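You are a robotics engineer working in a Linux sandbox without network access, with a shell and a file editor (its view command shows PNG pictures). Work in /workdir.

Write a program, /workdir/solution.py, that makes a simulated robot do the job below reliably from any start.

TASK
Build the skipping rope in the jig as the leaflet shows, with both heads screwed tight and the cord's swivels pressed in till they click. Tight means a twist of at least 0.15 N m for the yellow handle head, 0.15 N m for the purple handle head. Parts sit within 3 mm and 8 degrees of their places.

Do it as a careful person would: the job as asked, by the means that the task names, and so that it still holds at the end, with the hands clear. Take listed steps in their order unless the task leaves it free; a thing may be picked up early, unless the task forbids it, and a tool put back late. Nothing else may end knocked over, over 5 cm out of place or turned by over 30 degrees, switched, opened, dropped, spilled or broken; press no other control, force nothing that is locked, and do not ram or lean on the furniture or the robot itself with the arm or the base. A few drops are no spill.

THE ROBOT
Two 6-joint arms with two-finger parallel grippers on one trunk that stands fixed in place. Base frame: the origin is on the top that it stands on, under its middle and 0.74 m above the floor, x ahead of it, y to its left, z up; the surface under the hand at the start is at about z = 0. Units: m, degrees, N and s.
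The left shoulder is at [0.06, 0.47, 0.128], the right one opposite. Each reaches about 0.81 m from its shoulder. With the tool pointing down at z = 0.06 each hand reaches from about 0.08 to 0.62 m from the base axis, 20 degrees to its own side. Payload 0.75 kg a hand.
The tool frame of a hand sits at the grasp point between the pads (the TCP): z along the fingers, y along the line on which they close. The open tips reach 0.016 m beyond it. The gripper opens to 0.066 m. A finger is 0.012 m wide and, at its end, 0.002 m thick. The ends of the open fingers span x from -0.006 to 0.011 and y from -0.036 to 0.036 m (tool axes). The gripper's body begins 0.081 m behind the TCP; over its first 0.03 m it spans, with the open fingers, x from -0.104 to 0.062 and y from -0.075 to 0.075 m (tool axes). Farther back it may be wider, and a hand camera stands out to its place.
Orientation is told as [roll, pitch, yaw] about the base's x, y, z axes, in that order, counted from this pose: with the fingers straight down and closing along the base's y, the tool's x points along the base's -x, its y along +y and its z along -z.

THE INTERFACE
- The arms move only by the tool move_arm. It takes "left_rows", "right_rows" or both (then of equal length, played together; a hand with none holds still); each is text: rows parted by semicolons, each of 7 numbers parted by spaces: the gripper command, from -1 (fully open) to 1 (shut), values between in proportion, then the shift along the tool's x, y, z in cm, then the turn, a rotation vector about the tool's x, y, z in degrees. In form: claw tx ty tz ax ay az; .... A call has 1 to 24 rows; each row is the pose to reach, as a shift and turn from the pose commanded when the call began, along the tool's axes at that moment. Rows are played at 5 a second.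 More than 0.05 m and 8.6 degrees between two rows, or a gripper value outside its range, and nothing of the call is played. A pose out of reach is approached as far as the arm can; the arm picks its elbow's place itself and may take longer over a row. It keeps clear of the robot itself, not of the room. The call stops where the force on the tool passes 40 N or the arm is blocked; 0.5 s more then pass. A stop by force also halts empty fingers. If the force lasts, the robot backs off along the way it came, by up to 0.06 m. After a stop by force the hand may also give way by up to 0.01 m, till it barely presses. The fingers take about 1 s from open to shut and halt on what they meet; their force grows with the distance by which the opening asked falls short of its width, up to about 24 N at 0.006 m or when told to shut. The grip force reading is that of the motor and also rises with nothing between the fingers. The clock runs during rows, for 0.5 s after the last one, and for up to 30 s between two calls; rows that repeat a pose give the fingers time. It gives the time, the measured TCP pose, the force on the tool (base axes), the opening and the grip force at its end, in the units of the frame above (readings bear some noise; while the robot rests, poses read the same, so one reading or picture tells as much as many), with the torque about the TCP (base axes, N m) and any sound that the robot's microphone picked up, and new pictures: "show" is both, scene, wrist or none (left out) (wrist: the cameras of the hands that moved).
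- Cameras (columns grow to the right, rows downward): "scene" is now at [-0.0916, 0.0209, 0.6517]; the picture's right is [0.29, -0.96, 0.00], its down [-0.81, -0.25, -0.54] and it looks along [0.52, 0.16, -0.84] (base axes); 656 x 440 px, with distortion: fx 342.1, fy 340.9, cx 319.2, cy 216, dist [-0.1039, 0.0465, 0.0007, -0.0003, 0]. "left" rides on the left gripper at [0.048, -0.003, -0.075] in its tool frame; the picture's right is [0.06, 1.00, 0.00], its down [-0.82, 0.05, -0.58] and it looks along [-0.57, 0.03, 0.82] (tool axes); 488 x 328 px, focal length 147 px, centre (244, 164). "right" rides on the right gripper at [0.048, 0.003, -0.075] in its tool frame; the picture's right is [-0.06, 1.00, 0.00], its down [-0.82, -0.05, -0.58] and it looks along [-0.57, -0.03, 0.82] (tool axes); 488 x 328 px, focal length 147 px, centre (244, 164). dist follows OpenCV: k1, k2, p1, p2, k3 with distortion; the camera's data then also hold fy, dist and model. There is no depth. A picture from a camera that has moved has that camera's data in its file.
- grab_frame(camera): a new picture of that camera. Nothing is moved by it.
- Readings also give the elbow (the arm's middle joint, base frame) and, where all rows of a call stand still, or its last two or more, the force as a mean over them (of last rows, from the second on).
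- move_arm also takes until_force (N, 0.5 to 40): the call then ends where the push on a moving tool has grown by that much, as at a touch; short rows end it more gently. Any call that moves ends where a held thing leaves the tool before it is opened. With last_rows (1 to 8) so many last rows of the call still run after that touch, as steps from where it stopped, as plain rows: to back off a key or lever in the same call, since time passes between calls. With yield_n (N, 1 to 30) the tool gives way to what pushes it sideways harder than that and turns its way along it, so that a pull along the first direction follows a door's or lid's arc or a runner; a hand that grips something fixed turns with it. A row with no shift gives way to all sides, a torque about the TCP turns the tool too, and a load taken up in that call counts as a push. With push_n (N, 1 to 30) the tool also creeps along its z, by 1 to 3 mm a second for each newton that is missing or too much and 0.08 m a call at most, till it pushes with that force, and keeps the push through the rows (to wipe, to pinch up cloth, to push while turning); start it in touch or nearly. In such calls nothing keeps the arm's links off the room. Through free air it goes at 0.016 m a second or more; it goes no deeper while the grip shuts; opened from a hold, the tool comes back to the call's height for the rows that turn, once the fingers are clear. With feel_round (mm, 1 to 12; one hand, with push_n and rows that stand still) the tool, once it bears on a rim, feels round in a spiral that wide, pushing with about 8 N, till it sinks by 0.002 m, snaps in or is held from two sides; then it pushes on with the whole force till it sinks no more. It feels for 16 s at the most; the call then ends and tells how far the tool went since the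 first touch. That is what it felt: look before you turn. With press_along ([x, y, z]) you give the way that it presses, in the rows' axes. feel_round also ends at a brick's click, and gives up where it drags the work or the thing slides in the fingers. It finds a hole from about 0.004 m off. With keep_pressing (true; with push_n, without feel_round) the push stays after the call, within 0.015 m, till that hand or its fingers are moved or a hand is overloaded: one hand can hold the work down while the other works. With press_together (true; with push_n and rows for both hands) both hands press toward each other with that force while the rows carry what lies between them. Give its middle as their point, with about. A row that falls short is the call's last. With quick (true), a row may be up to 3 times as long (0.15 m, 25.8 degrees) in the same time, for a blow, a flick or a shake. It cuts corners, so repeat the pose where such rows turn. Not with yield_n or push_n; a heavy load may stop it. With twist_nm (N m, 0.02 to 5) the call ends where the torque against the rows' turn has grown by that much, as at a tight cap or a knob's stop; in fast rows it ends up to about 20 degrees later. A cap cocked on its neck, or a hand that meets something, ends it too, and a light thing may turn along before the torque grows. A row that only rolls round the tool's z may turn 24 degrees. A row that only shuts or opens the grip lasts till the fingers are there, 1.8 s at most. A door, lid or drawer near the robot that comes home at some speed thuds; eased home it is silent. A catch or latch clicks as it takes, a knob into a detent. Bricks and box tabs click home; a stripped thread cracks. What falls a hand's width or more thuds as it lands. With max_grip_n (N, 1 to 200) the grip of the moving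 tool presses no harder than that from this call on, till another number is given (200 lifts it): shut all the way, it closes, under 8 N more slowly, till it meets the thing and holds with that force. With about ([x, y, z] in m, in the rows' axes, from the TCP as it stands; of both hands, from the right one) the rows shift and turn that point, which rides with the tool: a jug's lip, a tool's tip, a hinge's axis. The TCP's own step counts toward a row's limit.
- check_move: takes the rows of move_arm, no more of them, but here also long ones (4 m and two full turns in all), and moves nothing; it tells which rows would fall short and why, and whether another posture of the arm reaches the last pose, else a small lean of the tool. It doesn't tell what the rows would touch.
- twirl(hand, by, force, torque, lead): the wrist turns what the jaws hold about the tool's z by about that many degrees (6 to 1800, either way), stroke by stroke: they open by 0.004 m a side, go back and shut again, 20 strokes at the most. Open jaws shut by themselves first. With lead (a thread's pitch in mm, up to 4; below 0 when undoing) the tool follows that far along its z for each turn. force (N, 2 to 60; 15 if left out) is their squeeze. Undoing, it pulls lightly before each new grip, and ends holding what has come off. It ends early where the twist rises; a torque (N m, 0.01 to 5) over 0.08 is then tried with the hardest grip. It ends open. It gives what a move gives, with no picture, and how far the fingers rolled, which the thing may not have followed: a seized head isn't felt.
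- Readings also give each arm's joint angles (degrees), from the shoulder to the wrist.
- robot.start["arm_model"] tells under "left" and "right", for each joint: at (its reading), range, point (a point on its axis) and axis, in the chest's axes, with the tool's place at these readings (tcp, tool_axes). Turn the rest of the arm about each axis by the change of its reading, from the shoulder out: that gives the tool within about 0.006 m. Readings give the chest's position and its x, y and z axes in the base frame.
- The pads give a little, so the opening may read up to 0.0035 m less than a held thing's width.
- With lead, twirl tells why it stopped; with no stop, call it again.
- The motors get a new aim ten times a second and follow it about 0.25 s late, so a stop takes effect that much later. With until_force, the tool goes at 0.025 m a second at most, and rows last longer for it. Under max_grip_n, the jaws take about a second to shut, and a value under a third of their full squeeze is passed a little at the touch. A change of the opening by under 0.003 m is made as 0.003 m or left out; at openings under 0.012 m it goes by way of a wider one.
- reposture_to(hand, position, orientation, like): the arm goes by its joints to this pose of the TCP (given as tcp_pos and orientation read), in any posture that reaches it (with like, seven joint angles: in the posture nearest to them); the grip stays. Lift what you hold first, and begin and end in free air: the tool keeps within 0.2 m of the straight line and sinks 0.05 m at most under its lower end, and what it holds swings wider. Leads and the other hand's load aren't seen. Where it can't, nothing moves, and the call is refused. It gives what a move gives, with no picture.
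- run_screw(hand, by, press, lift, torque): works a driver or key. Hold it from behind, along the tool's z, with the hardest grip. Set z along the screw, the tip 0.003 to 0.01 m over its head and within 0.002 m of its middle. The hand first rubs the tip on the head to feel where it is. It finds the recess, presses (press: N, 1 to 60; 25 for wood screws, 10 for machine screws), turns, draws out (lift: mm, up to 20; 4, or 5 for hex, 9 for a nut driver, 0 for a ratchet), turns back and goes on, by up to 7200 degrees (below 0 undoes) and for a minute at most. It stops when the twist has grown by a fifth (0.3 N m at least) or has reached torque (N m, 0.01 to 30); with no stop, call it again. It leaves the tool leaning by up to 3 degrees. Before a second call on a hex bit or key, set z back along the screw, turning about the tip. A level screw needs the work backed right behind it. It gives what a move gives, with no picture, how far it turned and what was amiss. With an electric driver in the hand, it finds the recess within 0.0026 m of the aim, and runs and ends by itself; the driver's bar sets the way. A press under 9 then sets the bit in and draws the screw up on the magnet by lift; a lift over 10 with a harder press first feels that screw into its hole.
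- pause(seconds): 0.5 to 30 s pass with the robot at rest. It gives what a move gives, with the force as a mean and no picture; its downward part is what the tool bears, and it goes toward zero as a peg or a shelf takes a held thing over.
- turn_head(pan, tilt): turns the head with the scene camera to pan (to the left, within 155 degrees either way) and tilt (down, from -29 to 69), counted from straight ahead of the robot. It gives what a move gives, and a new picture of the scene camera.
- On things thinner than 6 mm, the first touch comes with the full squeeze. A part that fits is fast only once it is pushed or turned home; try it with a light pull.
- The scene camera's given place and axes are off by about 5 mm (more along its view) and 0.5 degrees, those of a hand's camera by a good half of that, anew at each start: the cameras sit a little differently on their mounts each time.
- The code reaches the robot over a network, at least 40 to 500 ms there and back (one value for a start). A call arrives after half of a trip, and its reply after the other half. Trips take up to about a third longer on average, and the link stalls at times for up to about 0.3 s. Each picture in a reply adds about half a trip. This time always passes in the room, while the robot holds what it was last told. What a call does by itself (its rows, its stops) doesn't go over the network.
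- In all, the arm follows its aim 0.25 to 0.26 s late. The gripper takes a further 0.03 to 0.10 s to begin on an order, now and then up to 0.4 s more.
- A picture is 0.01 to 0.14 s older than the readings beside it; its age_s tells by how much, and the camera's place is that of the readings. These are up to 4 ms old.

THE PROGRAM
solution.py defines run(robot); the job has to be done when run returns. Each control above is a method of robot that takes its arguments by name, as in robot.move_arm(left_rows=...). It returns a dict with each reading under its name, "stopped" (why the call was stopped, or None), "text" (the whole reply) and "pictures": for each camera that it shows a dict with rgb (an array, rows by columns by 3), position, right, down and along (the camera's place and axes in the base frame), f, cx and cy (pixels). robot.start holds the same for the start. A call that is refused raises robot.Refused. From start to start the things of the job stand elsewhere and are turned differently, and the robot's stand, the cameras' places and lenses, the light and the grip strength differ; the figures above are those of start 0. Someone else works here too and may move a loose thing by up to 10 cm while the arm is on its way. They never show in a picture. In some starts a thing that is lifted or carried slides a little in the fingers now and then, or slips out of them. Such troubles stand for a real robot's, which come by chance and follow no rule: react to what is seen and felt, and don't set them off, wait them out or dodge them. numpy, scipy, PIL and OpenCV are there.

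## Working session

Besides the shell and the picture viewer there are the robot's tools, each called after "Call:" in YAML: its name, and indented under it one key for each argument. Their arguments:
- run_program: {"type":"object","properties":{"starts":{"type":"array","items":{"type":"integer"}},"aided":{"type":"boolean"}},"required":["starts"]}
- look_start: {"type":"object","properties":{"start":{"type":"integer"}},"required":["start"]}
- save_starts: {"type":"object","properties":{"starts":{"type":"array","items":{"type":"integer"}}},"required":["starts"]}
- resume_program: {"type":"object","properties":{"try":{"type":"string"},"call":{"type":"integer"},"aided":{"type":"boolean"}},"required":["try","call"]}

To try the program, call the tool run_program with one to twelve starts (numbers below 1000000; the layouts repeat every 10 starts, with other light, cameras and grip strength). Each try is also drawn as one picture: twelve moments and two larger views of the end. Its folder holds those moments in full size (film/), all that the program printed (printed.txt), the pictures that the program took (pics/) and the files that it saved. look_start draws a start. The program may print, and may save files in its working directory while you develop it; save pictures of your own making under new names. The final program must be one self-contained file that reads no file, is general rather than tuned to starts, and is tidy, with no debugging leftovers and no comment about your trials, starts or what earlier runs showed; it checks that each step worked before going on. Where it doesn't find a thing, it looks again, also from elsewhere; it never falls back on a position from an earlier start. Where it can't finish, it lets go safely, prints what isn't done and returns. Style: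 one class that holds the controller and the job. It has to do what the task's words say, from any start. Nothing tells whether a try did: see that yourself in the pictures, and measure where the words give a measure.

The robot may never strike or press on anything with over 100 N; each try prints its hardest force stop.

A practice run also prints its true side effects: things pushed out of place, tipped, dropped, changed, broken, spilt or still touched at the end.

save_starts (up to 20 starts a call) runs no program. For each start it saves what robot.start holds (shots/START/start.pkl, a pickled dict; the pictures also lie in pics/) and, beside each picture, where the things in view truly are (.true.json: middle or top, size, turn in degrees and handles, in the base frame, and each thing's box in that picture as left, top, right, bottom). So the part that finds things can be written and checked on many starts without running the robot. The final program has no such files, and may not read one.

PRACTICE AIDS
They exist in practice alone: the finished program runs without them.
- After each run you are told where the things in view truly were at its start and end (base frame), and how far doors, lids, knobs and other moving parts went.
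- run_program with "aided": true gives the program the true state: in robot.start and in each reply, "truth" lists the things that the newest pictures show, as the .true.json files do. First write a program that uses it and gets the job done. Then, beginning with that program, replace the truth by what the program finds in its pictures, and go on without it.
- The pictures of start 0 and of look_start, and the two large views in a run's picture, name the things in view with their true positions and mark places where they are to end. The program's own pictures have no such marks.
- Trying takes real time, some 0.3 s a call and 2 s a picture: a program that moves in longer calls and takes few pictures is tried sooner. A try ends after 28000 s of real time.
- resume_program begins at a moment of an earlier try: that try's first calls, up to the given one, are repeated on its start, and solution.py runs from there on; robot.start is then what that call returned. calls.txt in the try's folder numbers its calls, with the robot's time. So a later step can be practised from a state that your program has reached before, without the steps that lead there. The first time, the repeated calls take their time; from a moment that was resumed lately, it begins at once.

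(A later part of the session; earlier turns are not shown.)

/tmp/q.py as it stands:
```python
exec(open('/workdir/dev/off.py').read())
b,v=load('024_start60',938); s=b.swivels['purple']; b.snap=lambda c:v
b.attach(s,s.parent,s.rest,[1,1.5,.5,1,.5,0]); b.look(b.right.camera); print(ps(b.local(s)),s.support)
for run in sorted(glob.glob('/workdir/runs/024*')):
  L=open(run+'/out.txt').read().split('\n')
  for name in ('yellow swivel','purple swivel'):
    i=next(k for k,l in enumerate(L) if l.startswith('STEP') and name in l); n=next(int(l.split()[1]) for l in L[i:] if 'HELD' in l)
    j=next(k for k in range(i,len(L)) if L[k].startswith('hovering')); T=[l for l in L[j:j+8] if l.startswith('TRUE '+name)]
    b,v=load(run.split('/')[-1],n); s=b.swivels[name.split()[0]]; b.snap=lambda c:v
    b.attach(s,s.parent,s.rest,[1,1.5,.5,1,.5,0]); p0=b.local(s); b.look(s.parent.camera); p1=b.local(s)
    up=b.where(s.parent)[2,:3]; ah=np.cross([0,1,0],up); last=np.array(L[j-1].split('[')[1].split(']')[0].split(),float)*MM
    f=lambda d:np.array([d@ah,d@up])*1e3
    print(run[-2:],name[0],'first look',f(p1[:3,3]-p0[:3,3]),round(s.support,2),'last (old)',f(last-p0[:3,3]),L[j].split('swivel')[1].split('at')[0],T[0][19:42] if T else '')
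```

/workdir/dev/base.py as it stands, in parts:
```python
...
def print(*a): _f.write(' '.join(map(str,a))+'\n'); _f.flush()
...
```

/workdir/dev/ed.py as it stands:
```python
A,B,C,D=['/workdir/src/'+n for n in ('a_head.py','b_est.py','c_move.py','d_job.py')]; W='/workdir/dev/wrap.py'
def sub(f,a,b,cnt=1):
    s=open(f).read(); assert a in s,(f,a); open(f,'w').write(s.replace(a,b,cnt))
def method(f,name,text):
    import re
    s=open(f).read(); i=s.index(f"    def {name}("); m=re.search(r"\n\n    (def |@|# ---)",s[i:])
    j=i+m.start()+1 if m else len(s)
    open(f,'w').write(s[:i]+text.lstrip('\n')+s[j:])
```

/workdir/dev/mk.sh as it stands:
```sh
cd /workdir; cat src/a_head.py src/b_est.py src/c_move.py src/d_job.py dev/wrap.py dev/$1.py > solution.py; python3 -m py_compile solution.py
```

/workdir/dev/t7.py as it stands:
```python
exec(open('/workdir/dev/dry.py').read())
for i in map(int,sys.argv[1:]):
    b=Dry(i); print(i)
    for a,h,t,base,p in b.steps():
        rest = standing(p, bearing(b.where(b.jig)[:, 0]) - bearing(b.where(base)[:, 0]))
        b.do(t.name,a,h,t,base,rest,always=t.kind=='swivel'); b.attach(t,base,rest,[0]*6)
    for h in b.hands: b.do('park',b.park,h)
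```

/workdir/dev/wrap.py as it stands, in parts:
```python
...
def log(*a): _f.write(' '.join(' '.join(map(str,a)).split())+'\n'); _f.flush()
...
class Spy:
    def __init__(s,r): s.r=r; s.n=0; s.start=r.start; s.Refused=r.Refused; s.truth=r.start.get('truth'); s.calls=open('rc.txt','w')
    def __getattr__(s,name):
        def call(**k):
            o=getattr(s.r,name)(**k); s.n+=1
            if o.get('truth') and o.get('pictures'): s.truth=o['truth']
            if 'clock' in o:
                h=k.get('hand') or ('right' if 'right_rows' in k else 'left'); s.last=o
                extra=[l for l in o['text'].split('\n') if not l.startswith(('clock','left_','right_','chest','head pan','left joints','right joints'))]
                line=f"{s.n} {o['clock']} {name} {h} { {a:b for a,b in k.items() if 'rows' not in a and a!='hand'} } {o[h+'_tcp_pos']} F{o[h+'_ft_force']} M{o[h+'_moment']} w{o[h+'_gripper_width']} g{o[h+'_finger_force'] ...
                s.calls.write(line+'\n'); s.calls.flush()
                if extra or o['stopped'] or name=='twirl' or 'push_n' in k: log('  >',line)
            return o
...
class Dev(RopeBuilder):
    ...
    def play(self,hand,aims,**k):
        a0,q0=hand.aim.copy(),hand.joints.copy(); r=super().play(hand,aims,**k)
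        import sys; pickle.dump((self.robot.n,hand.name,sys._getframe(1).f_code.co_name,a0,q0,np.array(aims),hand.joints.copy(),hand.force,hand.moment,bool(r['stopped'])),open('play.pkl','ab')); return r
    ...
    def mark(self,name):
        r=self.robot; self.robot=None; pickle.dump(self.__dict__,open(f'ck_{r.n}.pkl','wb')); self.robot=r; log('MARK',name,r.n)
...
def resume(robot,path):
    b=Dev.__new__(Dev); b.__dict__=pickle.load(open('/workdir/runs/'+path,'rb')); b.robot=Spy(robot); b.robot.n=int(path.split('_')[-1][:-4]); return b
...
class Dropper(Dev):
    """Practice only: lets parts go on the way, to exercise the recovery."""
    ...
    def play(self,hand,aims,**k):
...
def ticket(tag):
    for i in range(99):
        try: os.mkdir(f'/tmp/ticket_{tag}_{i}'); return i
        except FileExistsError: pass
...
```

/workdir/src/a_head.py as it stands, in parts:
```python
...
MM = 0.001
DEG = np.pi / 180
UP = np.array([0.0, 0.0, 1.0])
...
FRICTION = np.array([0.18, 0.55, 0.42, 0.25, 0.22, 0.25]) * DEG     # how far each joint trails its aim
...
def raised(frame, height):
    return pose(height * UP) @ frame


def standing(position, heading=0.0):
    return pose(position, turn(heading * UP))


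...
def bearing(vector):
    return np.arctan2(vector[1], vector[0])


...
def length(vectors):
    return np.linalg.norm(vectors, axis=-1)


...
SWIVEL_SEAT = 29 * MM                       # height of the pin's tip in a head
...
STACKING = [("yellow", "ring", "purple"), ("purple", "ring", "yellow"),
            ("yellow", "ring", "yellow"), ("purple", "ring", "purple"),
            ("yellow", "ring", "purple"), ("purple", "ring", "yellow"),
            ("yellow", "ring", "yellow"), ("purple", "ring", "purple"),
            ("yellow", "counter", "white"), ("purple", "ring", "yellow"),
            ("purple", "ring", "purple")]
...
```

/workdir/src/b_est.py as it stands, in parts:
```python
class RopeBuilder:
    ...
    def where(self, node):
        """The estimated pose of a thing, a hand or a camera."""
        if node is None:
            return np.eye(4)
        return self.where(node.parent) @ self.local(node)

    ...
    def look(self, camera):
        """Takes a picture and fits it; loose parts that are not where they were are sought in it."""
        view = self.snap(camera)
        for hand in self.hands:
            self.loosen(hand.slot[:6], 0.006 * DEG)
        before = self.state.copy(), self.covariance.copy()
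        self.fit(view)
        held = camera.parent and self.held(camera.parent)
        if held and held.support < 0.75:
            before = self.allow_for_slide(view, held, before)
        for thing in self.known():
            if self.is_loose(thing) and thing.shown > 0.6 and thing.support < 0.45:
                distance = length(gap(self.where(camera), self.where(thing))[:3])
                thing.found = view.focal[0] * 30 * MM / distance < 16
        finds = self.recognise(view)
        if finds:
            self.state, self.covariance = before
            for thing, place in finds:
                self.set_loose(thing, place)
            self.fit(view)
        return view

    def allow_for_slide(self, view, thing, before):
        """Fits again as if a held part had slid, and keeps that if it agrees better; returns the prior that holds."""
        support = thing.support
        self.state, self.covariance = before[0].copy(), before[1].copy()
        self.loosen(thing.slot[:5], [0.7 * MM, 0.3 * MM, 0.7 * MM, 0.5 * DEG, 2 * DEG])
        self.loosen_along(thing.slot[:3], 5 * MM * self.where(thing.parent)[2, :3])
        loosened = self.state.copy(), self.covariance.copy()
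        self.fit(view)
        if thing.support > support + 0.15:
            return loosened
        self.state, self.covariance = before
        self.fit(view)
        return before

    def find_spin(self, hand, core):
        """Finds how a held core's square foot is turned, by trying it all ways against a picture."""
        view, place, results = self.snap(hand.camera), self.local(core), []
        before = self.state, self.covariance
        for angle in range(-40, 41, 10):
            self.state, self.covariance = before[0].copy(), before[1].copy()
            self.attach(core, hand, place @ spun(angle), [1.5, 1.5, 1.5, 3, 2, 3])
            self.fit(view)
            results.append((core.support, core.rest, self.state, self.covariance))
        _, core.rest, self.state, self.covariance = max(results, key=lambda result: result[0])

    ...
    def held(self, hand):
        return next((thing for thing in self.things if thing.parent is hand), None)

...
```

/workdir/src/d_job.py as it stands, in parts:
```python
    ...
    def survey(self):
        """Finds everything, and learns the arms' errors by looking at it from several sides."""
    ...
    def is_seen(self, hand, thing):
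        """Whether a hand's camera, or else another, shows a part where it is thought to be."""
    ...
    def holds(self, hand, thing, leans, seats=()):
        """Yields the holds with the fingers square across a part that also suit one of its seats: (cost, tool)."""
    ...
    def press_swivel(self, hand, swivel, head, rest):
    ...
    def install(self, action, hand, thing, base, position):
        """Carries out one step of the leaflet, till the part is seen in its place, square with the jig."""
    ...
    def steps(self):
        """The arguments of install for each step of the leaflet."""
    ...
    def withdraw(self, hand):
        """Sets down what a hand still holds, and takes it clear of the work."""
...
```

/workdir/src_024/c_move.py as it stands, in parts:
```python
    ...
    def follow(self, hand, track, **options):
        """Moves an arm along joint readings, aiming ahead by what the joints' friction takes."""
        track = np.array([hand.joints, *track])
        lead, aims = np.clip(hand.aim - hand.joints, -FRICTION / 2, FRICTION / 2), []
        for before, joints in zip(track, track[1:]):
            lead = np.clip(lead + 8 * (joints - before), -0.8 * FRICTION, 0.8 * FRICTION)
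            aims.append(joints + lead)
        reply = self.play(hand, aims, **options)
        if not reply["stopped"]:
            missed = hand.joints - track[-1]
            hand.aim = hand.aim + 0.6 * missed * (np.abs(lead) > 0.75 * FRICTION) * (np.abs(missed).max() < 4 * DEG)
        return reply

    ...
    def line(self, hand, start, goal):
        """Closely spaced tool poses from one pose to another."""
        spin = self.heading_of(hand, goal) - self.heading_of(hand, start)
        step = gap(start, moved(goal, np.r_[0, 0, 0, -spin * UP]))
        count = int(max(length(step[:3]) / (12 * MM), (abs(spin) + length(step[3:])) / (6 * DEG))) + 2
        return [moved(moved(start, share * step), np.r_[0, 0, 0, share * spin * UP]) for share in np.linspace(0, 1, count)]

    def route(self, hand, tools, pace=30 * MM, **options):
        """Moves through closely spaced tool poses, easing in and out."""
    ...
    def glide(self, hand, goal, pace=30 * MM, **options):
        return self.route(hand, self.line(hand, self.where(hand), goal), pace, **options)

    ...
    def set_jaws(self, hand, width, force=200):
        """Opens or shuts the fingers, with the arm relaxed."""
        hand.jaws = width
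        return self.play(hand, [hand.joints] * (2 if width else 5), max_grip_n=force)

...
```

```bash
cd /workdir && cat > /tmp/e8.py <<'E'
exec(open('/workdir/dev/ed.py').read())
sub(C,'''        if not reply["stopped"]:
            missed = hand.joints - track[-1]
            hand.aim = hand.aim + 0.6 * missed * (np.abs(lead) > 0.75 * FRICTION) * (np.abs(missed).max() < 4 * DEG)
''','''        if length(hand.force) < 12:     # the aim is not reported, but a free arm comes to rest near it
            ahead = hand.aim - hand.joints
            ahead += 0.6 * (lead - ahead) * (np.abs(lead) > 0.75 * FRICTION)
            hand.aim = hand.joints + np.clip(ahead, -1.5 * FRICTION, 1.5 * FRICTION)
''')
sub(B,'''        if held and held.support < 0.75:
            before = self.allow_for_slide(view, held, before)
''','''        for enough, aside in ((0.75, 0.7 * MM), (0.42, 3 * MM)):
            if held and held.support < enough:
                before = self.allow_for_slide(view, held, before, aside)
''')
sub(B,'''thing, before):
        """Fits again as if a held part had slid, and keeps that if it agrees better; returns the prior that holds."""''','''thing, before, aside):
        """Fits again as if a held part had slid down or aside; returns the prior that agrees better."""''')
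sub(B,'[0.7 * MM, 0.3 * MM, 0.7 * MM, 0.5 * DEG, 2 * DEG]','[aside, 0.3 * MM, aside, 0.5 * DEG, 2 * DEG]')
E
python3 /tmp/e8.py; grep -n 'options' src/c_move.py | cut -c1-140; grep -n 'glide(\|route(' src/*.py | grep -v 'def ' | grep '=' | cut -c1-120; OMP_NUM_THREADS=1 python3 /tmp/q.py | grep -E '^(69|60|63)' | cut -c1-50
cat > dev/x10.py <<'E'
def run(robot):
    b=resume(robot,'024_start65/ck_814.pkl')
    s,h=b.swivels['yellow'],b.heads['yellow']
    rest=standing(SWIVEL_SEAT*UP, bearing(b.where(b.jig)[:, 0]) - bearing(b.where(h)[:, 0]) - 50*DEG)
    b.set_jaws(b.left,46*MM); b.glide(b.left,raised(b.where(b.left),3*MM))
    try: b.press_swivel(b.left,s,h,rest)
    except RuntimeError as e: print(e)
    b.is_seen(b.left,s)
    b.install(b.press_swivel,b.right,b.swivels['purple'],b.heads['purple'],SWIVEL_SEAT*UP)
    for h in b.hands: b.withdraw(h)
E
sh dev/mk.sh x10
```

```text
18:    def play(self, hand, aims, **options):
20:        reply, held = self.take_readings(self.robot.move_arm(**self.rows(hand, aims), **options)), self.held(hand)
35:    def follow(self, hand, track, **options):
42:        reply = self.play(hand, aims, **options)
62:    def route(self, hand, tools, pace=30 * MM, **options):
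75:            reply = self.follow(hand, np.transpose(joints), **options)
78:    def glide(self, hand, goal, pace=30 * MM, **options):
79:        return self.route(hand, self.line(hand, self.where(hand), goal), pace, **options)
231:    def roll(self, hand, angle, step=20 * DEG, **options):
235:        return self.play(hand, np.linspace(hand.aim, last, count + 1)[1:], **options)
60 y first look [0.42 0.28] 0.74 last (old) [-3.59
60 p first look [0.75 0.98] 0.49 last (old) [4.51 
63 y first look [0.28 4.  ] 0.85 last (old) [0.81 
63 p first look [0.57 0.37] 0.84 last (old) [-4.84
69 y first look [-6.82 -1.43] 0.85 last (old) [-6.
69 p first look [0.29 0.28] 0.74 last (old) [0.3  
```

Call:
resume_program:
  try: "024_start65"
  call: 814
  aided: true

```text
start 65: the program ran to its end; ended at 1562 s after 337 calls; force stops 0; side effects: none; picture: runs/025_start65/film.png
truly, at the start (base frame, m): yellow handle core middle [0.273, -0.12, 0.072], turned -66.0 degrees; purple handle core middle [0.248, -0.066, 0.072], turned -66.0 degrees; purple foam ring middle [0.248, 0.513, 0.009], turned -100.0 degrees; yellow foam ring middle [0.467, 0.515, 0.009], turned -97.0 degrees; purple foam ring middle [0.209, 0.217, 0.009], turned -92.0 degrees; yellow foam ring middle [0.265, 0.31, 0.009], turned -123.0 degrees; yellow foam ring middle [0.373, 0.369, 0.009], turned -116.0 degrees; purple foam ring middle [0.252, 0.4, 0.009], turned -64.0 degrees; yellow foam ring middle [0.335, 0.57, 0.009], turned -87.0 degrees; purple foam ring middle [0.295, 0.254, 0.009], turned -95.0 degrees; yellow foam ring middle [0.34, 0.498, 0.009], turned -106.0 degrees; purple foam ring middle [0.185, 0.429, 0.009], turned -108.0 degrees; skip counter middle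 [0.455, 0.39, 0.017], turned -93.0 degrees; yellow handle head middle [0.415, 0.222, 0.019], turned -78.0 degrees; yellow swivel middle [0.297, -0.175, 0.026], turned -66.0 degrees; purple handle head middle [0.44, 0.45, 0.019], turned -128.0 degrees
truly, at the end (base frame, m): yellow handle core middle [0.338, 0.188, 0.076], turned -179.0 degrees; purple handle core middle [0.338, 0.092, 0.076], turned -90.0 degrees; purple foam ring middle [0.338, 0.093, 0.125], turned -167.0 degrees; yellow foam ring middle [0.339, 0.188, 0.091], turned 57.0 degrees; purple foam ring middle [0.338, 0.093, 0.057], turned -91.0 degrees; yellow foam ring middle [0.337, 0.093, 0.04], turned -136.0 degrees; yellow foam ring middle [0.338, 0.188, 0.057], turned -148.0 degrees; purple foam ring middle [0.338, 0.189, 0.074], turned -93.0 degrees; yellow foam ring middle [0.338, 0.093, 0.108], turned -167.0 degrees; purple foam ring middle [0.339, 0.188, 0.04], turned -120.0 degrees; yellow foam ring middle [0.338, 0.093, 0.074], turned -163.0 degrees; purple foam ring middle [0.338, 0.093, 0.091], turned -148.0 degrees; skip counter middle [0.338, 0.189, 0.117], turned -91.0 degrees; yellow handle head middle [0.338, 0.188, 0.153], turned 43.0 degrees; yellow swivel middle [0.338, 0.188, 0.178], turned -142.0 degrees; purple handle head middle [0.338, 0.092, 0.153], turned 40.0 degrees
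```

```bash
cd /workdir && grep -E 'STEP|SETBACK|hovering|^dip|snap|seen|UNSEEN|TRUE .* swivel|settle' runs/025_start65/out.txt | cut -c1-130; cat runs/025_start65/printed.txt
```

```text
settle 1 calls err [ 0.1 1. -0.9] [0.5 0.2 0.1]
settle 7 calls err [0.1 0.1 0.2] [ 0. -0.5 -0.5]
settle 8 calls err [0.2 0.2 0.2] [-0.2 -0.3 -0.5]
settle 10 calls err [-0.3 0.1 -0.1] [ 0.3 0.1 -0.3]
settle 14 calls err [ 1. -0.5 -0.9] [ 0.2 -0.8 -0.4]
settle 8 calls err [ 0.3 -0.1 -0.7] [ 0.3 -0.4 -0.1]
hovering yellow swivel [-0.5 0.2 5.3] at [340.6 187.2 177. ]
TRUE yellow swivel [0.337, 0.19, 0.192] -142.0 2 [0.177, 0.208]
dip 10.3 sunk 5.5 in 8 [-0.9 0.3 5.8]
settle 14 calls err [-0.7 -0.6 2.2] [-0.3 -0.4 0.1]
settle 9 calls err [-0.2 -0. 0.9] [ 0.2 -0.7 -0.6]
settle 5 calls err [-0.3 0. 0. ] [ 0.1 -0.7 -0.6]
settle 11 calls err [-0.4 0.2 0.5] [-0. 0.1 -0.2]
settle 5 calls err [ 0.2 -0.2 -0.4] [ 0.3 -0.3 -0.4]
hovering yellow swivel [-0.6 0.1 5.6] at [340.5 187. 177.3]
TRUE yellow swivel [0.336, 0.191, 0.194] -142.0 2 [0.178, 0.209]
dip 10.6 sunk 6.1 in 9 [-1. 0.9 5.2]
settle 3 calls err [-0.3 -0.1 1.2] [-0. 0.2 0.9]
settle 5 calls err [-0.4 0.3 0.3] [ 0.2 -0.6 -0.4]
settle 5 calls err [ 0. 0.2 -0.2] [ 0.1 0.1 -0.2]
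settle 14 calls err [-0.2 0.4 0.4] [0.2 0.6 0.3]
settle 14 calls err [ 0.3 0.1 -0.7] [0.2 0.2 0.1]
hovering yellow swivel [-0.5 0.5 5.3] at [340.4 186.1 177.1]
TRUE yellow swivel [0.336, 0.19, 0.194] -142.0 2 [0.178, 0.209]
dip 10.3 sunk 11.1 in 9 [-2. 0.3 0. ]
> 1041 1401.2 move_arm left {} [0.3408, 0.1945, 0.1915] F[-2.2, -0.2, 12.1] M[-0.27, -0.05, 0.07] w0.0152 g32.3 ['heard: snap']
dip 12.0 sunk 3.6 in 9 [-2.2 -0.2 12.1]
seen 1047 yellow swivel 1.0 0.42 [ 0. 0.1 29.2] t[0. 0.1] h-50
TRUE yellow swivel [0.338, 0.188, 0.178] yaw -143.0 tilt 0 [0.163, 0.193]
STEP 1047 purple swivel on purple head
settle 1 calls err [-0.5 -0.2 -1. ] [ 0. 0.4 -0.5]
settle 4 calls err [0.2 0.1 1. ] [-0.1 -0.5 0.4]
settle 11 calls err [-0.2 -0.4 2. ] [-0.1 -0.4 0.1]
settle 1 calls err [ 0.1 -0.1 -1.7] [-0.2 0. -0. ]
settle 1 calls err [-0. -0.2 -0.3] [-0.2 0. -0.1]
settle 4 calls err [-0. 0.3 -0.9] [-0.1 -0. -0.1]
hovering purple swivel [-0.3 -0.2 5.1] at [340.8 90.7 177.5]
dip 10.1 sunk 11.9 in 17 [0.8 1.8 1.4]
> 1143 1542.7 move_arm right {} [0.328, 0.0979, 0.2004] F[0.5, 0.9, 17.0] M[-0.05, -0.03, 0.02] w0.0152 g31.8 ['heard: snap']
dip 12.0 sunk 3.1 in 25 [ 0.5 0.9 17. ]
seen 1149 purple swivel 0.83 0.34 [ 0.2 0.1 28.8] t[0.2 0.1] h-0
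TRUE yellow swivel [0.338, 0.188, 0.178] yaw -142.0 tilt 0 [0.163, 0.193]
```

```bash
cd /workdir && cat > /tmp/e9.py <<'E'
exec(open('/workdir/dev/ed.py').read())
sub(C,'def follow(self, hand, track, **options):','def follow(self, hand, track):')
sub(C,'''        reply = self.play(hand, aims, **options)
        if length''','''        self.play(hand, aims)
        if length''')
sub(C,'''1.5 * FRICTION)
        return reply
''','''1.5 * FRICTION)
''')
sub(C,'def route(self, hand, tools, pace=30 * MM, **options):','def route(self, hand, tools, pace=30 * MM):')
sub(C,'''            reply = self.follow(hand, np.transpose(joints), **options)
        return reply
''','''            self.follow(hand, np.transpose(joints))
''')
sub(C,'''pace=30 * MM, **options):
        return self.route(hand, self.line(hand, self.where(hand), goal), pace, **options)''','''pace=30 * MM):
        self.route(hand, self.line(hand, self.where(hand), goal), pace)''')
sub(C,'        return self.play(hand, [hand.joints] * (2 if','        self.play(hand, [hand.joints] * (2 if')
sub(B,'results.append((core.support, core.rest','results.append((core.support - abs(angle) / 2000, core.rest')
E
python3 /tmp/e9.py; cat > dev/x9.py <<'E'
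def run(robot):
    i=ticket('c'); k=[0,1,2,1,0,1,3,1,0,1][i%10]; log('SCENARIO',k)
    b=Dropper(Spy(robot)); b.rng=np.random.default_rng(i+200); b.drops=[{'core':1},{'swivel':1},{'head':2},{'ring':1,'counter':2}][k]
    b.survey(); b.mark('survey')
    STACKING[:]=STACKING[8:9]+STACKING[:4] if k==3 else []
    for s in b.steps():
        t=s[2]
        if k==0 and t.kind!='core' or k>=2 and t.kind=='swivel' or k==3 and (t.kind=='head' or s[0]==b.face_display): continue
        if not s[3].parent and s[3] is not b.jig or b.robot.n>800: continue
        b.robot.limit=b.robot.n+450
        try: b.install(*s)
        except (RuntimeError,b.robot.Refused,TimeoutError) as e:
            b.robot.limit=1e9; log('FAILED',t.name,e); b.withdraw(s[1])
    b.robot.limit=1e9
    for h in b.hands: b.withdraw(h)
E
python3 - <<'E'
exec(open('/workdir/dev/ed.py').read())
sub(W,"s.r=r; s.n=0;","s.r=r; s.n=0; s.limit=1e9;")
sub(W,"            o=getattr(s.r,name)(**k)","            if s.n>s.limit: raise TimeoutError('practice limit')\n            o=getattr(s.r,name)(**k)")
E
sh dev/mk.sh x9; OMP_NUM_THREADS=1 python3 dev/t7.py 3 | tail -n 2; rm -rf runs/00[1-9]*/ov runs/01*/ov
```

```text
      watch left d0.14 head -55 worker 16 strain 1.1
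   purple swivel [r w30 lean40 turn-32 st2.7 room40] least 40 lim 24 
```

Call:
run_program:
  starts: [70,71,72,73,74,75,76,77,78,79]
  aided: true

```text
start 70: the program ran to its end; ended at 986 s after 611 calls; force stops 0; side effects: none; picture: runs/026_start70/film.png
truly, at the start (base frame, m): yellow handle core middle [0.171, -0.078, 0.072], turned -57.0 degrees; purple handle core middle [0.138, -0.027, 0.072], turned -57.0 degrees; purple foam ring middle [0.187, 0.432, 0.009], turned -127.0 degrees; yellow foam ring middle [0.25, 0.513, 0.009], turned -87.0 degrees; purple foam ring middle [0.321, 0.307, 0.009], turned -94.0 degrees; yellow foam ring middle [0.387, 0.358, 0.009], turned -58.0 degrees; yellow foam ring middle [0.245, 0.424, 0.009], turned -69.0 degrees; purple foam ring middle [0.26, 0.293, 0.009], turned -85.0 degrees; yellow foam ring middle [0.323, 0.525, 0.009], turned -107.0 degrees; purple foam ring middle [0.5, 0.174, 0.009], turned -66.0 degrees; yellow foam ring middle [0.376, 0.503, 0.009], turned -112.0 degrees; purple foam ring middle [0.373, 0.421, 0.009], turned -108.0 degrees; skip counter middle [0.462, 0.349, 0.017], turned -67.0 degrees; yellow handle head middle [0.459, 0.294, 0.019], turned -94.0 degrees; yellow swivel middle [0.204, -0.128, 0.026], turned -57.0 degrees; purple handle head middle [0.455, 0.469, 0.019], turned -88.0 degrees
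truly, at the end (base frame, m): yellow handle core middle [0.338, 0.188, 0.076], turned 0.0 degrees; purple handle core middle [0.338, 0.092, 0.076], turned 0.0 degrees; purple foam ring middle [0.187, 0.432, 0.009], turned -127.0 degrees; yellow foam ring middle [0.25, 0.513, 0.009], turned -87.0 degrees; purple foam ring middle [0.321, 0.307, 0.009], turned -94.0 degrees; yellow foam ring middle [0.387, 0.358, 0.009], turned -58.0 degrees; yellow foam ring middle [0.245, 0.424, 0.009], turned -69.0 degrees; purple foam ring middle [0.26, 0.293, 0.009], turned -85.0 degrees; yellow foam ring middle [0.323, 0.525, 0.009], turned -107.0 degrees; purple foam ring middle [0.5, 0.174, 0.009], turned -66.0 degrees; yellow foam ring middle [0.376, 0.503, 0.009], turned -112.0 degrees; purple foam ring middle [0.373, 0.421, 0.009], turned -108.0 degrees; skip counter middle [0.453, 0.413, 0.017], turned -67.0 degrees; yellow handle head middle [0.338, 0.188, 0.153], turned 160.0 degrees; yellow swivel middle [0.338, 0.188, 0.178], turned -161.0 degrees; purple handle head middle [0.338, 0.092, 0.153], turned -72.0 degrees

start 71: the program ran to its end; ended at 539 s after 340 calls; force stops 0; side effects: none; picture: runs/026_start71/film.png
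truly, at the start (base frame, m): yellow handle core middle [0.194, -0.056, 0.072], turned -129.0 degrees; purple handle core middle [0.231, -0.009, 0.072], turned -129.0 degrees; purple foam ring middle [0.219, 0.41, 0.009], turned -97.0 degrees; yellow foam ring middle [0.252, 0.494, 0.009], turned -121.0 degrees; purple foam ring middle [0.388, 0.205, 0.009], turned -127.0 degrees; yellow foam ring middle [0.287, 0.3, 0.009], turned -88.0 degrees; yellow foam ring middle [0.459, 0.387, 0.009], turned -57.0 degrees; purple foam ring middle [0.181, 0.328, 0.009], turned -78.0 degrees; yellow foam ring middle [0.346, 0.566, 0.009], turned -81.0 degrees; purple foam ring middle [0.29, 0.248, 0.009], turned -69.0 degrees; yellow foam ring middle [0.37, 0.407, 0.009], turned -128.0 degrees; purple foam ring middle [0.357, 0.345, 0.009], turned -99.0 degrees; skip counter middle [0.458, 0.307, 0.017], turned -121.0 degrees; yellow handle head middle [0.501, 0.249, 0.019], turned -73.0 degrees; yellow swivel middle [0.156, -0.103, 0.026], turned -129.0 degrees; purple handle head middle [0.431, 0.516, 0.019], turned -93.0 degrees
truly, at the end (base frame, m): yellow handle core middle [0.338, 0.188, 0.076], turned 179.0 degrees; purple handle core middle [0.338, 0.092, 0.076], turned -90.0 degrees; purple foam ring middle [0.219, 0.41, 0.009], turned -97.0 degrees; yellow foam ring middle [0.252, 0.494, 0.009], turned -121.0 degrees; purple foam ring middle [0.388, 0.205, 0.009], turned -127.0 degrees; yellow foam ring middle [0.287, 0.3, 0.009], turned -88.0 degrees; yellow foam ring middle [0.459, 0.387, 0.009], turned -57.0 degrees; purple foam ring middle [0.181, 0.328, 0.009], turned -78.0 degrees; yellow foam ring middle [0.346, 0.566, 0.009], turned -81.0 degrees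; purple foam ring middle [0.279, 0.266, 0.009], turned -66.0 degrees; yellow foam ring middle [0.37, 0.407, 0.009], turned -128.0 degrees; purple foam ring middle [0.357, 0.345, 0.009], turned -99.0 degrees; skip counter middle [0.458, 0.307, 0.017], turned -121.0 degrees; yellow handle head middle [0.501, 0.249, 0.019], turned -73.0 degrees; yellow swivel middle [0.156, -0.102, 0.026], turned -128.0 degrees; purple handle head middle [0.431, 0.516, 0.019], turned -93.0 degrees

start 72: the program ran to its end; ended at 869 s after 587 calls; force stops 0; side effects: none; picture: runs/026_start72/film.png
truly, at the start (base frame, m): yellow handle core middle [0.182, -0.1, 0.072], turned -114.0 degrees; purple handle core middle [0.207, -0.045, 0.072], turned -114.0 degrees; purple foam ring middle [0.2, 0.507, 0.009], turned -68.0 degrees; yellow foam ring middle [0.259, 0.549, 0.009], turned -108.0 degrees; purple foam ring middle [0.196, 0.234, 0.009], turned -69.0 degrees; yellow foam ring middle [0.457, 0.242, 0.009], turned -104.0 degrees; yellow foam ring middle [0.269, 0.299, 0.009], turned -94.0 degrees; purple foam ring middle [0.214, 0.341, 0.009], turned -66.0 degrees; yellow foam ring middle [0.446, 0.571, 0.009], turned -67.0 degrees; purple foam ring middle [0.412, 0.308, 0.009], turned -101.0 degrees; yellow foam ring middle [0.369, 0.362, 0.009], turned -58.0 degrees; purple foam ring middle [0.36, 0.307, 0.009], turned -94.0 degrees; skip counter middle [0.424, 0.361, 0.017], turned -91.0 degrees; yellow handle head middle [0.379, 0.239, 0.019], turned -66.0 degrees; yellow swivel middle [0.158, -0.155, 0.026], turned -114.0 degrees; purple handle head middle [0.437, 0.493, 0.019], turned -99.0 degrees
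truly, at the end (base frame, m): yellow handle core middle [0.338, 0.188, 0.076], turned 180.0 degrees; purple handle core middle [0.338, 0.092, 0.076], turned -90.0 degrees; purple foam ring middle [0.2, 0.507, 0.009], turned -68.0 degrees; yellow foam ring middle [0.259, 0.549, 0.009], turned -108.0 degrees; purple foam ring middle [0.337, 0.092, 0.058], turned -52.0 degrees; yellow foam ring middle [0.337, 0.092, 0.041], turned -133.0 degrees; yellow foam ring middle [0.338, 0.188, 0.092], turned -117.0 degrees; purple foam ring middle [0.214, 0.341, 0.009], turned -66.0 degrees; yellow foam ring middle [0.446, 0.571, 0.009], turned -67.0 degrees; purple foam ring middle [0.413, 0.309, 0.009], turned -98.0 degrees; yellow foam ring middle [0.37, 0.364, 0.009], turned -57.0 degrees; purple foam ring middle [0.338, 0.189, 0.075], turned 79.0 degrees; skip counter middle [0.338, 0.188, 0.049], turned -10.0 degrees; yellow handle head middle [0.38, 0.239, 0.019], turned -67.0 degrees; yellow swivel middle [0.158, -0.155, 0.026], turned -114.0 degrees; purple handle head middle [0.437, 0.493, 0.019], turned -99.0 degrees

start 73: the program ran to its end; ended at 1102 s after 672 calls; force stops 0; side effects: none; picture: runs/026_start73/film.png
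truly, at the start (base frame, m): yellow handle core middle [0.289, -0.131, 0.072], turned -94.0 degrees; purple handle core middle [0.294, -0.071, 0.072], turned -94.0 degrees; purple foam ring middle [0.283, 0.486, 0.009], turned -87.0 degrees; yellow foam ring middle [0.361, 0.574, 0.009], turned -87.0 degrees; purple foam ring middle [0.234, 0.233, 0.009], turned -109.0 degrees; yellow foam ring middle [0.276, 0.305, 0.009], turned -66.0 degrees; yellow foam ring middle [0.356, 0.361, 0.009], turned -98.0 degrees; purple foam ring middle [0.238, 0.376, 0.009], turned -76.0 degrees; yellow foam ring middle [0.19, 0.574, 0.009], turned -84.0 degrees; purple foam ring middle [0.339, 0.294, 0.009], turned -101.0 degrees; yellow foam ring middle [0.384, 0.466, 0.009], turned -56.0 degrees; purple foam ring middle [0.326, 0.428, 0.009], turned -57.0 degrees; skip counter middle [0.446, 0.398, 0.017], turned -61.0 degrees; yellow handle head middle [0.455, 0.221, 0.019], turned -115.0 degrees; yellow swivel middle [0.285, -0.191, 0.026], turned -94.0 degrees; purple handle head middle [0.451, 0.506, 0.019], turned -64.0 degrees
truly, at the end (base frame, m): yellow handle core middle [0.338, 0.188, 0.076], turned -1.0 degrees; purple handle core middle [0.338, 0.092, 0.076], turned -91.0 degrees; purple foam ring middle [0.283, 0.486, 0.009], turned -87.0 degrees; yellow foam ring middle [0.361, 0.574, 0.009], turned -87.0 degrees; purple foam ring middle [0.234, 0.233, 0.009], turned -109.0 degrees; yellow foam ring middle [0.276, 0.305, 0.009], turned -66.0 degrees; yellow foam ring middle [0.356, 0.361, 0.009], turned -98.0 degrees; purple foam ring middle [0.238, 0.376, 0.009], turned -76.0 degrees; yellow foam ring middle [0.19, 0.574, 0.009], turned -84.0 degrees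; purple foam ring middle [0.339, 0.294, 0.009], turned -101.0 degrees; yellow foam ring middle [0.384, 0.466, 0.009], turned -56.0 degrees; purple foam ring middle [0.326, 0.428, 0.009], turned -57.0 degrees; skip counter middle [0.446, 0.398, 0.017], turned -61.0 degrees; yellow handle head middle [0.338, 0.188, 0.153], turned 30.0 degrees; yellow swivel middle [0.338, 0.188, 0.178], turned -49.0 degrees; purple handle head middle [0.338, 0.092, 0.153], turned 133.0 degrees

start 74: the program ran to its end; ended at 1672 s after 1015 calls; force stops 0; side effects: none; picture: runs/026_start74/film.png
truly, at the start (base frame, m): yellow handle core middle [0.317, -0.108, 0.072], turned -78.0 degrees; purple handle core middle [0.305, -0.049, 0.072], turned -78.0 degrees; purple foam ring middle [0.313, 0.483, 0.009], turned -117.0 degrees; yellow foam ring middle [0.242, 0.524, 0.009], turned -69.0 degrees; purple foam ring middle [0.282, 0.194, 0.009], turned -127.0 degrees; yellow foam ring middle [0.422, 0.245, 0.009], turned -95.0 degrees; yellow foam ring middle [0.353, 0.39, 0.009], turned -111.0 degrees; purple foam ring middle [0.29, 0.286, 0.009], turned -111.0 degrees; yellow foam ring middle [0.386, 0.558, 0.009], turned -63.0 degrees; purple foam ring middle [0.363, 0.311, 0.009], turned -73.0 degrees; yellow foam ring middle [0.471, 0.496, 0.009], turned -114.0 degrees; purple foam ring middle [0.233, 0.323, 0.009], turned -115.0 degrees; skip counter middle [0.468, 0.436, 0.017], turned -99.0 degrees; yellow handle head middle [0.531, 0.184, 0.019], turned -57.0 degrees; yellow swivel middle [0.329, -0.167, 0.026], turned -78.0 degrees; purple handle head middle [0.443, 0.337, 0.019], turned -62.0 degrees
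truly, at the end (base frame, m): yellow handle core middle [0.338, 0.188, 0.076], turned 0.0 degrees; purple handle core middle [0.338, 0.092, 0.076], turned -90.0 degrees; purple foam ring middle [0.313, 0.483, 0.009], turned -117.0 degrees; yellow foam ring middle [0.242, 0.524, 0.009], turned -69.0 degrees; purple foam ring middle [0.282, 0.194, 0.009], turned -127.0 degrees; yellow foam ring middle [0.422, 0.245, 0.009], turned -95.0 degrees; yellow foam ring middle [0.353, 0.39, 0.009], turned -111.0 degrees; purple foam ring middle [0.29, 0.286, 0.009], turned -111.0 degrees; yellow foam ring middle [0.386, 0.558, 0.009], turned -63.0 degrees; purple foam ring middle [0.363, 0.311, 0.009], turned -73.0 degrees; yellow foam ring middle [0.471, 0.496, 0.009], turned -114.0 degrees; purple foam ring middle [0.233, 0.323, 0.009], turned -115.0 degrees; skip counter middle [0.468, 0.436, 0.017], turned -99.0 degrees; yellow handle head middle [0.338, 0.188, 0.153], turned 88.0 degrees; yellow swivel middle [0.338, 0.188, 0.178], turned -169.0 degrees; purple handle head middle [0.338, 0.092, 0.153], turned 95.0 degrees

start 75: the program ran to its end; ended at 1912 s after 966 calls; force stops 0; side effects: none; picture: runs/026_start75/film.png
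truly, at the start (base frame, m): yellow handle core middle [0.273, -0.12, 0.072], turned -66.0 degrees; purple handle core middle [0.248, -0.066, 0.072], turned -66.0 degrees; purple foam ring middle [0.248, 0.513, 0.009], turned -100.0 degrees; yellow foam ring middle [0.467, 0.515, 0.009], turned -97.0 degrees; purple foam ring middle [0.209, 0.217, 0.009], turned -92.0 degrees; yellow foam ring middle [0.265, 0.31, 0.009], turned -123.0 degrees; yellow foam ring middle [0.373, 0.369, 0.009], turned -116.0 degrees; purple foam ring middle [0.252, 0.4, 0.009], turned -64.0 degrees; yellow foam ring middle [0.335, 0.57, 0.009], turned -87.0 degrees; purple foam ring middle [0.295, 0.254, 0.009], turned -95.0 degrees; yellow foam ring middle [0.34, 0.498, 0.009], turned -106.0 degrees; purple foam ring middle [0.185, 0.429, 0.009], turned -108.0 degrees; skip counter middle [0.455, 0.39, 0.017], turned -93.0 degrees; yellow handle head middle [0.415, 0.222, 0.019], turned -78.0 degrees; yellow swivel middle [0.297, -0.175, 0.026], turned -66.0 degrees; purple handle head middle [0.44, 0.45, 0.019], turned -128.0 degrees
truly, at the end (base frame, m): yellow handle core middle [0.338, 0.188, 0.076], turned -2.0 degrees; purple handle core middle [0.338, 0.092, 0.076], turned -90.0 degrees; purple foam ring middle [0.248, 0.513, 0.009], turned -100.0 degrees; yellow foam ring middle [0.467, 0.515, 0.009], turned -97.0 degrees; purple foam ring middle [0.209, 0.217, 0.009], turned -92.0 degrees; yellow foam ring middle [0.265, 0.31, 0.009], turned -123.0 degrees; yellow foam ring middle [0.373, 0.369, 0.009], turned -116.0 degrees; purple foam ring middle [0.252, 0.4, 0.009], turned -64.0 degrees; yellow foam ring middle [0.335, 0.57, 0.009], turned -87.0 degrees; purple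 foam ring middle [0.295, 0.254, 0.009], turned -95.0 degrees; yellow foam ring middle [0.34, 0.498, 0.009], turned -106.0 degrees; purple foam ring middle [0.185, 0.429, 0.009], turned -108.0 degrees; skip counter middle [0.455, 0.39, 0.017], turned -93.0 degrees; yellow handle head middle [0.338, 0.188, 0.153], turned 64.0 degrees; yellow swivel middle [0.321, -0.11, 0.009], turned -70.0 degrees; purple handle head middle [0.338, 0.092, 0.153], turned 39.0 degrees

start 76: the program ran to its end; ended at 751 s after 507 calls; force stops 0; side effects: none; picture: runs/026_start76/film.png
truly, at the start (base frame, m): yellow handle core middle [0.316, -0.128, 0.072], turned -100.0 degrees; purple handle core middle [0.326, -0.069, 0.072], turned -100.0 degrees; purple foam ring middle [0.178, 0.423, 0.009], turned -66.0 degrees; yellow foam ring middle [0.439, 0.536, 0.009], turned -88.0 degrees; purple foam ring middle [0.389, 0.197, 0.009], turned -86.0 degrees; yellow foam ring middle [0.383, 0.367, 0.009], turned -101.0 degrees; yellow foam ring middle [0.436, 0.398, 0.009], turned -115.0 degrees; purple foam ring middle [0.274, 0.322, 0.009], turned -79.0 degrees; yellow foam ring middle [0.271, 0.478, 0.009], turned -59.0 degrees; purple foam ring middle [0.285, 0.241, 0.009], turned -87.0 degrees; yellow foam ring middle [0.38, 0.477, 0.009], turned -99.0 degrees; purple foam ring middle [0.319, 0.409, 0.009], turned -94.0 degrees; skip counter middle [0.446, 0.311, 0.017], turned -88.0 degrees; yellow handle head middle [0.539, 0.199, 0.019], turned -101.0 degrees; yellow swivel middle [0.306, -0.187, 0.026], turned -100.0 degrees; purple handle head middle [0.455, 0.463, 0.019], turned -106.0 degrees
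truly, at the end (base frame, m): yellow handle core middle [0.338, 0.188, 0.076], turned 179.0 degrees; purple handle core middle [0.338, 0.092, 0.076], turned -89.0 degrees; purple foam ring middle [0.178, 0.423, 0.009], turned -66.0 degrees; yellow foam ring middle [0.439, 0.536, 0.009], turned -88.0 degrees; purple foam ring middle [0.389, 0.197, 0.009], turned -86.0 degrees; yellow foam ring middle [0.383, 0.367, 0.009], turned -101.0 degrees; yellow foam ring middle [0.436, 0.398, 0.009], turned -115.0 degrees; purple foam ring middle [0.274, 0.322, 0.009], turned -79.0 degrees; yellow foam ring middle [0.271, 0.478, 0.009], turned -59.0 degrees; purple foam ring middle [0.285, 0.241, 0.009], turned -87.0 degrees; yellow foam ring middle [0.38, 0.477, 0.009], turned -99.0 degrees; purple foam ring middle [0.319, 0.409, 0.009], turned -94.0 degrees; skip counter middle [0.446, 0.311, 0.017], turned -88.0 degrees; yellow handle head middle [0.539, 0.199, 0.019], turned -101.0 degrees; yellow swivel middle [0.305, -0.187, 0.026], turned -99.0 degrees; purple handle head middle [0.455, 0.463, 0.019], turned -106.0 degrees

start 77: the program ran to its end; ended at 2290 s after 1213 calls; force stops 0; side effects: none; picture: runs/026_start77/film.png
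truly, at the start (base frame, m): yellow handle core middle [0.168, -0.106, 0.072], turned -96.0 degrees; purple handle core middle [0.174, -0.046, 0.072], turned -96.0 degrees; purple foam ring middle [0.437, 0.519, 0.009], turned -119.0 degrees; yellow foam ring middle [0.383, 0.569, 0.009], turned -107.0 degrees; purple foam ring middle [0.201, 0.267, 0.009], turned -83.0 degrees; yellow foam ring middle [0.265, 0.253, 0.009], turned -64.0 degrees; yellow foam ring middle [0.271, 0.309, 0.009], turned -87.0 degrees; purple foam ring middle [0.181, 0.316, 0.009], turned -93.0 degrees; yellow foam ring middle [0.243, 0.587, 0.009], turned -94.0 degrees; purple foam ring middle [0.331, 0.285, 0.009], turned -87.0 degrees; yellow foam ring middle [0.25, 0.374, 0.009], turned -116.0 degrees; purple foam ring middle [0.186, 0.396, 0.009], turned -69.0 degrees; skip counter middle [0.426, 0.367, 0.017], turned -115.0 degrees; yellow handle head middle [0.434, 0.262, 0.019], turned -114.0 degrees; yellow swivel middle [0.161, -0.165, 0.026], turned -96.0 degrees; purple handle head middle [0.47, 0.465, 0.019], turned -85.0 degrees
truly, at the end (base frame, m): yellow handle core middle [0.338, 0.188, 0.076], turned 179.0 degrees; purple handle core middle [0.338, 0.092, 0.076], turned -90.0 degrees; purple foam ring middle [0.437, 0.519, 0.009], turned -119.0 degrees; yellow foam ring middle [0.383, 0.569, 0.009], turned -107.0 degrees; purple foam ring middle [0.201, 0.267, 0.009], turned -83.0 degrees; yellow foam ring middle [0.265, 0.253, 0.009], turned -64.0 degrees; yellow foam ring middle [0.271, 0.309, 0.009], turned -87.0 degrees; purple foam ring middle [0.181, 0.316, 0.009], turned -93.0 degrees; yellow foam ring middle [0.243, 0.587, 0.009], turned -94.0 degrees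; purple foam ring middle [0.331, 0.285, 0.009], turned -87.0 degrees; yellow foam ring middle [0.25, 0.374, 0.009], turned -116.0 degrees; purple foam ring middle [0.186, 0.396, 0.009], turned -69.0 degrees; skip counter middle [0.426, 0.367, 0.017], turned -115.0 degrees; yellow handle head middle [0.338, 0.188, 0.153], turned 30.0 degrees; yellow swivel middle [0.303, -0.034, 0.009], turned 14.0 degrees; purple handle head middle [0.338, 0.092, 0.153], turned -79.0 degrees

start 78: the program ran to its end; ended at 1342 s after 689 calls; force stops 0; side effects: none; picture: runs/026_start78/film.png
truly, at the start (base frame, m): yellow handle core middle [0.292, -0.102, 0.072], turned -92.0 degrees; purple handle core middle [0.294, -0.042, 0.072], turned -92.0 degrees; purple foam ring middle [0.195, 0.508, 0.009], turned -107.0 degrees; yellow foam ring middle [0.266, 0.476, 0.009], turned -101.0 degrees; purple foam ring middle [0.179, 0.195, 0.009], turned -50.0 degrees; yellow foam ring middle [0.217, 0.251, 0.009], turned -61.0 degrees; yellow foam ring middle [0.226, 0.305, 0.009], turned -107.0 degrees; purple foam ring middle [0.334, 0.406, 0.009], turned -89.0 degrees; yellow foam ring middle [0.291, 0.603, 0.009], turned -103.0 degrees; purple foam ring middle [0.352, 0.209, 0.009], turned -82.0 degrees; yellow foam ring middle [0.319, 0.533, 0.009], turned -82.0 degrees; purple foam ring middle [0.375, 0.349, 0.009], turned -68.0 degrees; skip counter middle [0.428, 0.362, 0.017], turned -85.0 degrees; yellow handle head middle [0.425, 0.303, 0.019], turned -85.0 degrees; yellow swivel middle [0.29, -0.162, 0.026], turned -92.0 degrees; purple handle head middle [0.388, 0.475, 0.019], turned -81.0 degrees
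truly, at the end (base frame, m): yellow handle core middle [0.288, 0.188, 0.076], turned -90.0 degrees; purple handle core middle [0.288, 0.092, 0.076], turned -92.0 degrees; purple foam ring middle [0.195, 0.508, 0.009], turned -107.0 degrees; yellow foam ring middle [0.266, 0.476, 0.009], turned -101.0 degrees; purple foam ring middle [0.182, 0.199, 0.009], turned -44.0 degrees; yellow foam ring middle [0.217, 0.251, 0.009], turned -61.0 degrees; yellow foam ring middle [0.226, 0.305, 0.009], turned -107.0 degrees; purple foam ring middle [0.331, 0.414, 0.009], turned -98.0 degrees; yellow foam ring middle [0.291, 0.603, 0.009], turned -103.0 degrees; purple foam ring middle [0.352, 0.209, 0.009], turned -82.0 degrees; yellow foam ring middle [0.319, 0.533, 0.009], turned -82.0 degrees; purple foam ring middle [0.376, 0.348, 0.009], turned -68.0 degrees; skip counter middle [0.428, 0.362, 0.017], turned -85.0 degrees; yellow handle head middle [0.427, -0.013, 0.019], turned 155.0 degrees; yellow swivel middle [0.289, -0.16, 0.026], turned -92.0 degrees; purple handle head middle [0.288, 0.092, 0.153], turned -103.0 degrees

start 79: the program ran to its end; ended at 505 s after 337 calls; force stops 0; side effects: none; picture: runs/026_start79/film.png
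truly, at the start (base frame, m): yellow handle core middle [0.184, -0.09, 0.072], turned -114.0 degrees; purple handle core middle [0.208, -0.035, 0.072], turned -114.0 degrees; purple foam ring middle [0.435, 0.377, 0.009], turned -127.0 degrees; yellow foam ring middle [0.26, 0.478, 0.009], turned -100.0 degrees; purple foam ring middle [0.449, 0.213, 0.009], turned -88.0 degrees; yellow foam ring middle [0.257, 0.286, 0.009], turned -96.0 degrees; yellow foam ring middle [0.305, 0.305, 0.009], turned -90.0 degrees; purple foam ring middle [0.225, 0.364, 0.009], turned -85.0 degrees; yellow foam ring middle [0.381, 0.577, 0.009], turned -64.0 degrees; purple foam ring middle [0.379, 0.341, 0.009], turned -101.0 degrees; yellow foam ring middle [0.389, 0.502, 0.009], turned -85.0 degrees; purple foam ring middle [0.337, 0.439, 0.009], turned -113.0 degrees; skip counter middle [0.454, 0.437, 0.017], turned -95.0 degrees; yellow handle head middle [0.437, 0.287, 0.019], turned -105.0 degrees; yellow swivel middle [0.16, -0.145, 0.026], turned -114.0 degrees; purple handle head middle [0.445, 0.497, 0.019], turned -104.0 degrees
truly, at the end (base frame, m): yellow handle core middle [0.338, 0.188, 0.076], turned 0.0 degrees; purple handle core middle [0.338, 0.092, 0.076], turned 90.0 degrees; purple foam ring middle [0.435, 0.377, 0.009], turned -127.0 degrees; yellow foam ring middle [0.26, 0.478, 0.009], turned -100.0 degrees; purple foam ring middle [0.449, 0.213, 0.009], turned -88.0 degrees; yellow foam ring middle [0.262, 0.287, 0.009], turned -93.0 degrees; yellow foam ring middle [0.305, 0.305, 0.009], turned -90.0 degrees; purple foam ring middle [0.225, 0.364, 0.009], turned -85.0 degrees; yellow foam ring middle [0.381, 0.577, 0.009], turned -64.0 degrees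; purple foam ring middle [0.379, 0.341, 0.009], turned -101.0 degrees; yellow foam ring middle [0.389, 0.502, 0.009], turned -85.0 degrees; purple foam ring middle [0.337, 0.439, 0.009], turned -113.0 degrees; skip counter middle [0.454, 0.437, 0.017], turned -95.0 degrees; yellow handle head middle [0.437, 0.287, 0.019], turned -105.0 degrees; yellow swivel middle [0.16, -0.145, 0.026], turned -114.0 degrees; purple handle head middle [0.445, 0.497, 0.019], turned -104.0 degrees
```

```bash
cd /workdir; for d in runs/026*; do echo "$d $(grep -c DROP $d/out.txt) drops; $(grep -E '^(SCENARIO|FAILED|SETBACK)' $d/out.txt | grep -v 'has slipped' | cut -c1-90 | uniq | head -n 8 | tr '\n' '|') snaps $(grep -c snap $d/out.txt)"; done
```

```text
runs/026_start70 2 drops; SCENARIO 1| snaps 2
runs/026_start71 2 drops; SCENARIO 0|SETBACK 145 row 1 steps farther than a row can; nothing moved ['set_core', 'enter', 'trave| snaps 0
runs/026_start72 6 drops; SCENARIO 3| snaps 0
runs/026_start73 2 drops; SCENARIO 1| snaps 2
runs/026_start74 2 drops; SCENARIO 1|SETBACK 345 there is no way to take hold of the yellow swivel ['press_swivel', 'fetch', 'g|SETBACK 1000 practice limit ['press_swivel', 'enter', 'hover', 'hover', 'settle', 'settle'|FAILED purple swivel practice limit| snaps 1
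runs/026_start75 2 drops; SCENARIO 1|SETBACK 541 there is no way to take hold of the yellow swivel ['press_swivel', 'fetch', 'g|SETBACK 629 there is no way to take hold of the yellow swivel ['press_swivel', 'fetch', 'g|SETBACK 781 the left hand stopped: stopped in row 3 (left hand): the arm was blocked (fore|FAILED yellow swivel practice limit| snaps 1
runs/026_start76 2 drops; SCENARIO 0| snaps 0
runs/026_start77 2 drops; SCENARIO 1|SETBACK 533 the yellow swivel could not be picked up ['press_swivel', 'fetch']|SETBACK 762 practice limit ['press_swivel', 'fetch', 'find', 'lookouts', 'travel', 'route'|FAILED yellow swivel practice limit|SETBACK 935 the right hand cannot reach [0.3 0.1 0.2] ['press_swivel', 'enter', 'hover', '|SETBACK 1213 practice limit ['press_swivel', 'fetch', 'grasp', 'travel', 'route', 'follow'|FAILED purple swivel practice limit| snaps 1
runs/026_start78 4 drops; SCENARIO 2|SETBACK 362 the yellow head does not get tight ['screw_head']|SETBACK 400 the yellow head does not get tight ['screw_head']|SETBACK 443 the yellow head does not get tight ['screw_head']|SETBACK 482 the yellow head does not get tight ['screw_head']|FAILED yellow head the yellow head does not get tight| snaps 0
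runs/026_start79 2 drops; SCENARIO 0|SETBACK 131 the left hand stopped: stopped in row 12 (left hand): the held thing left the | snaps 0
```

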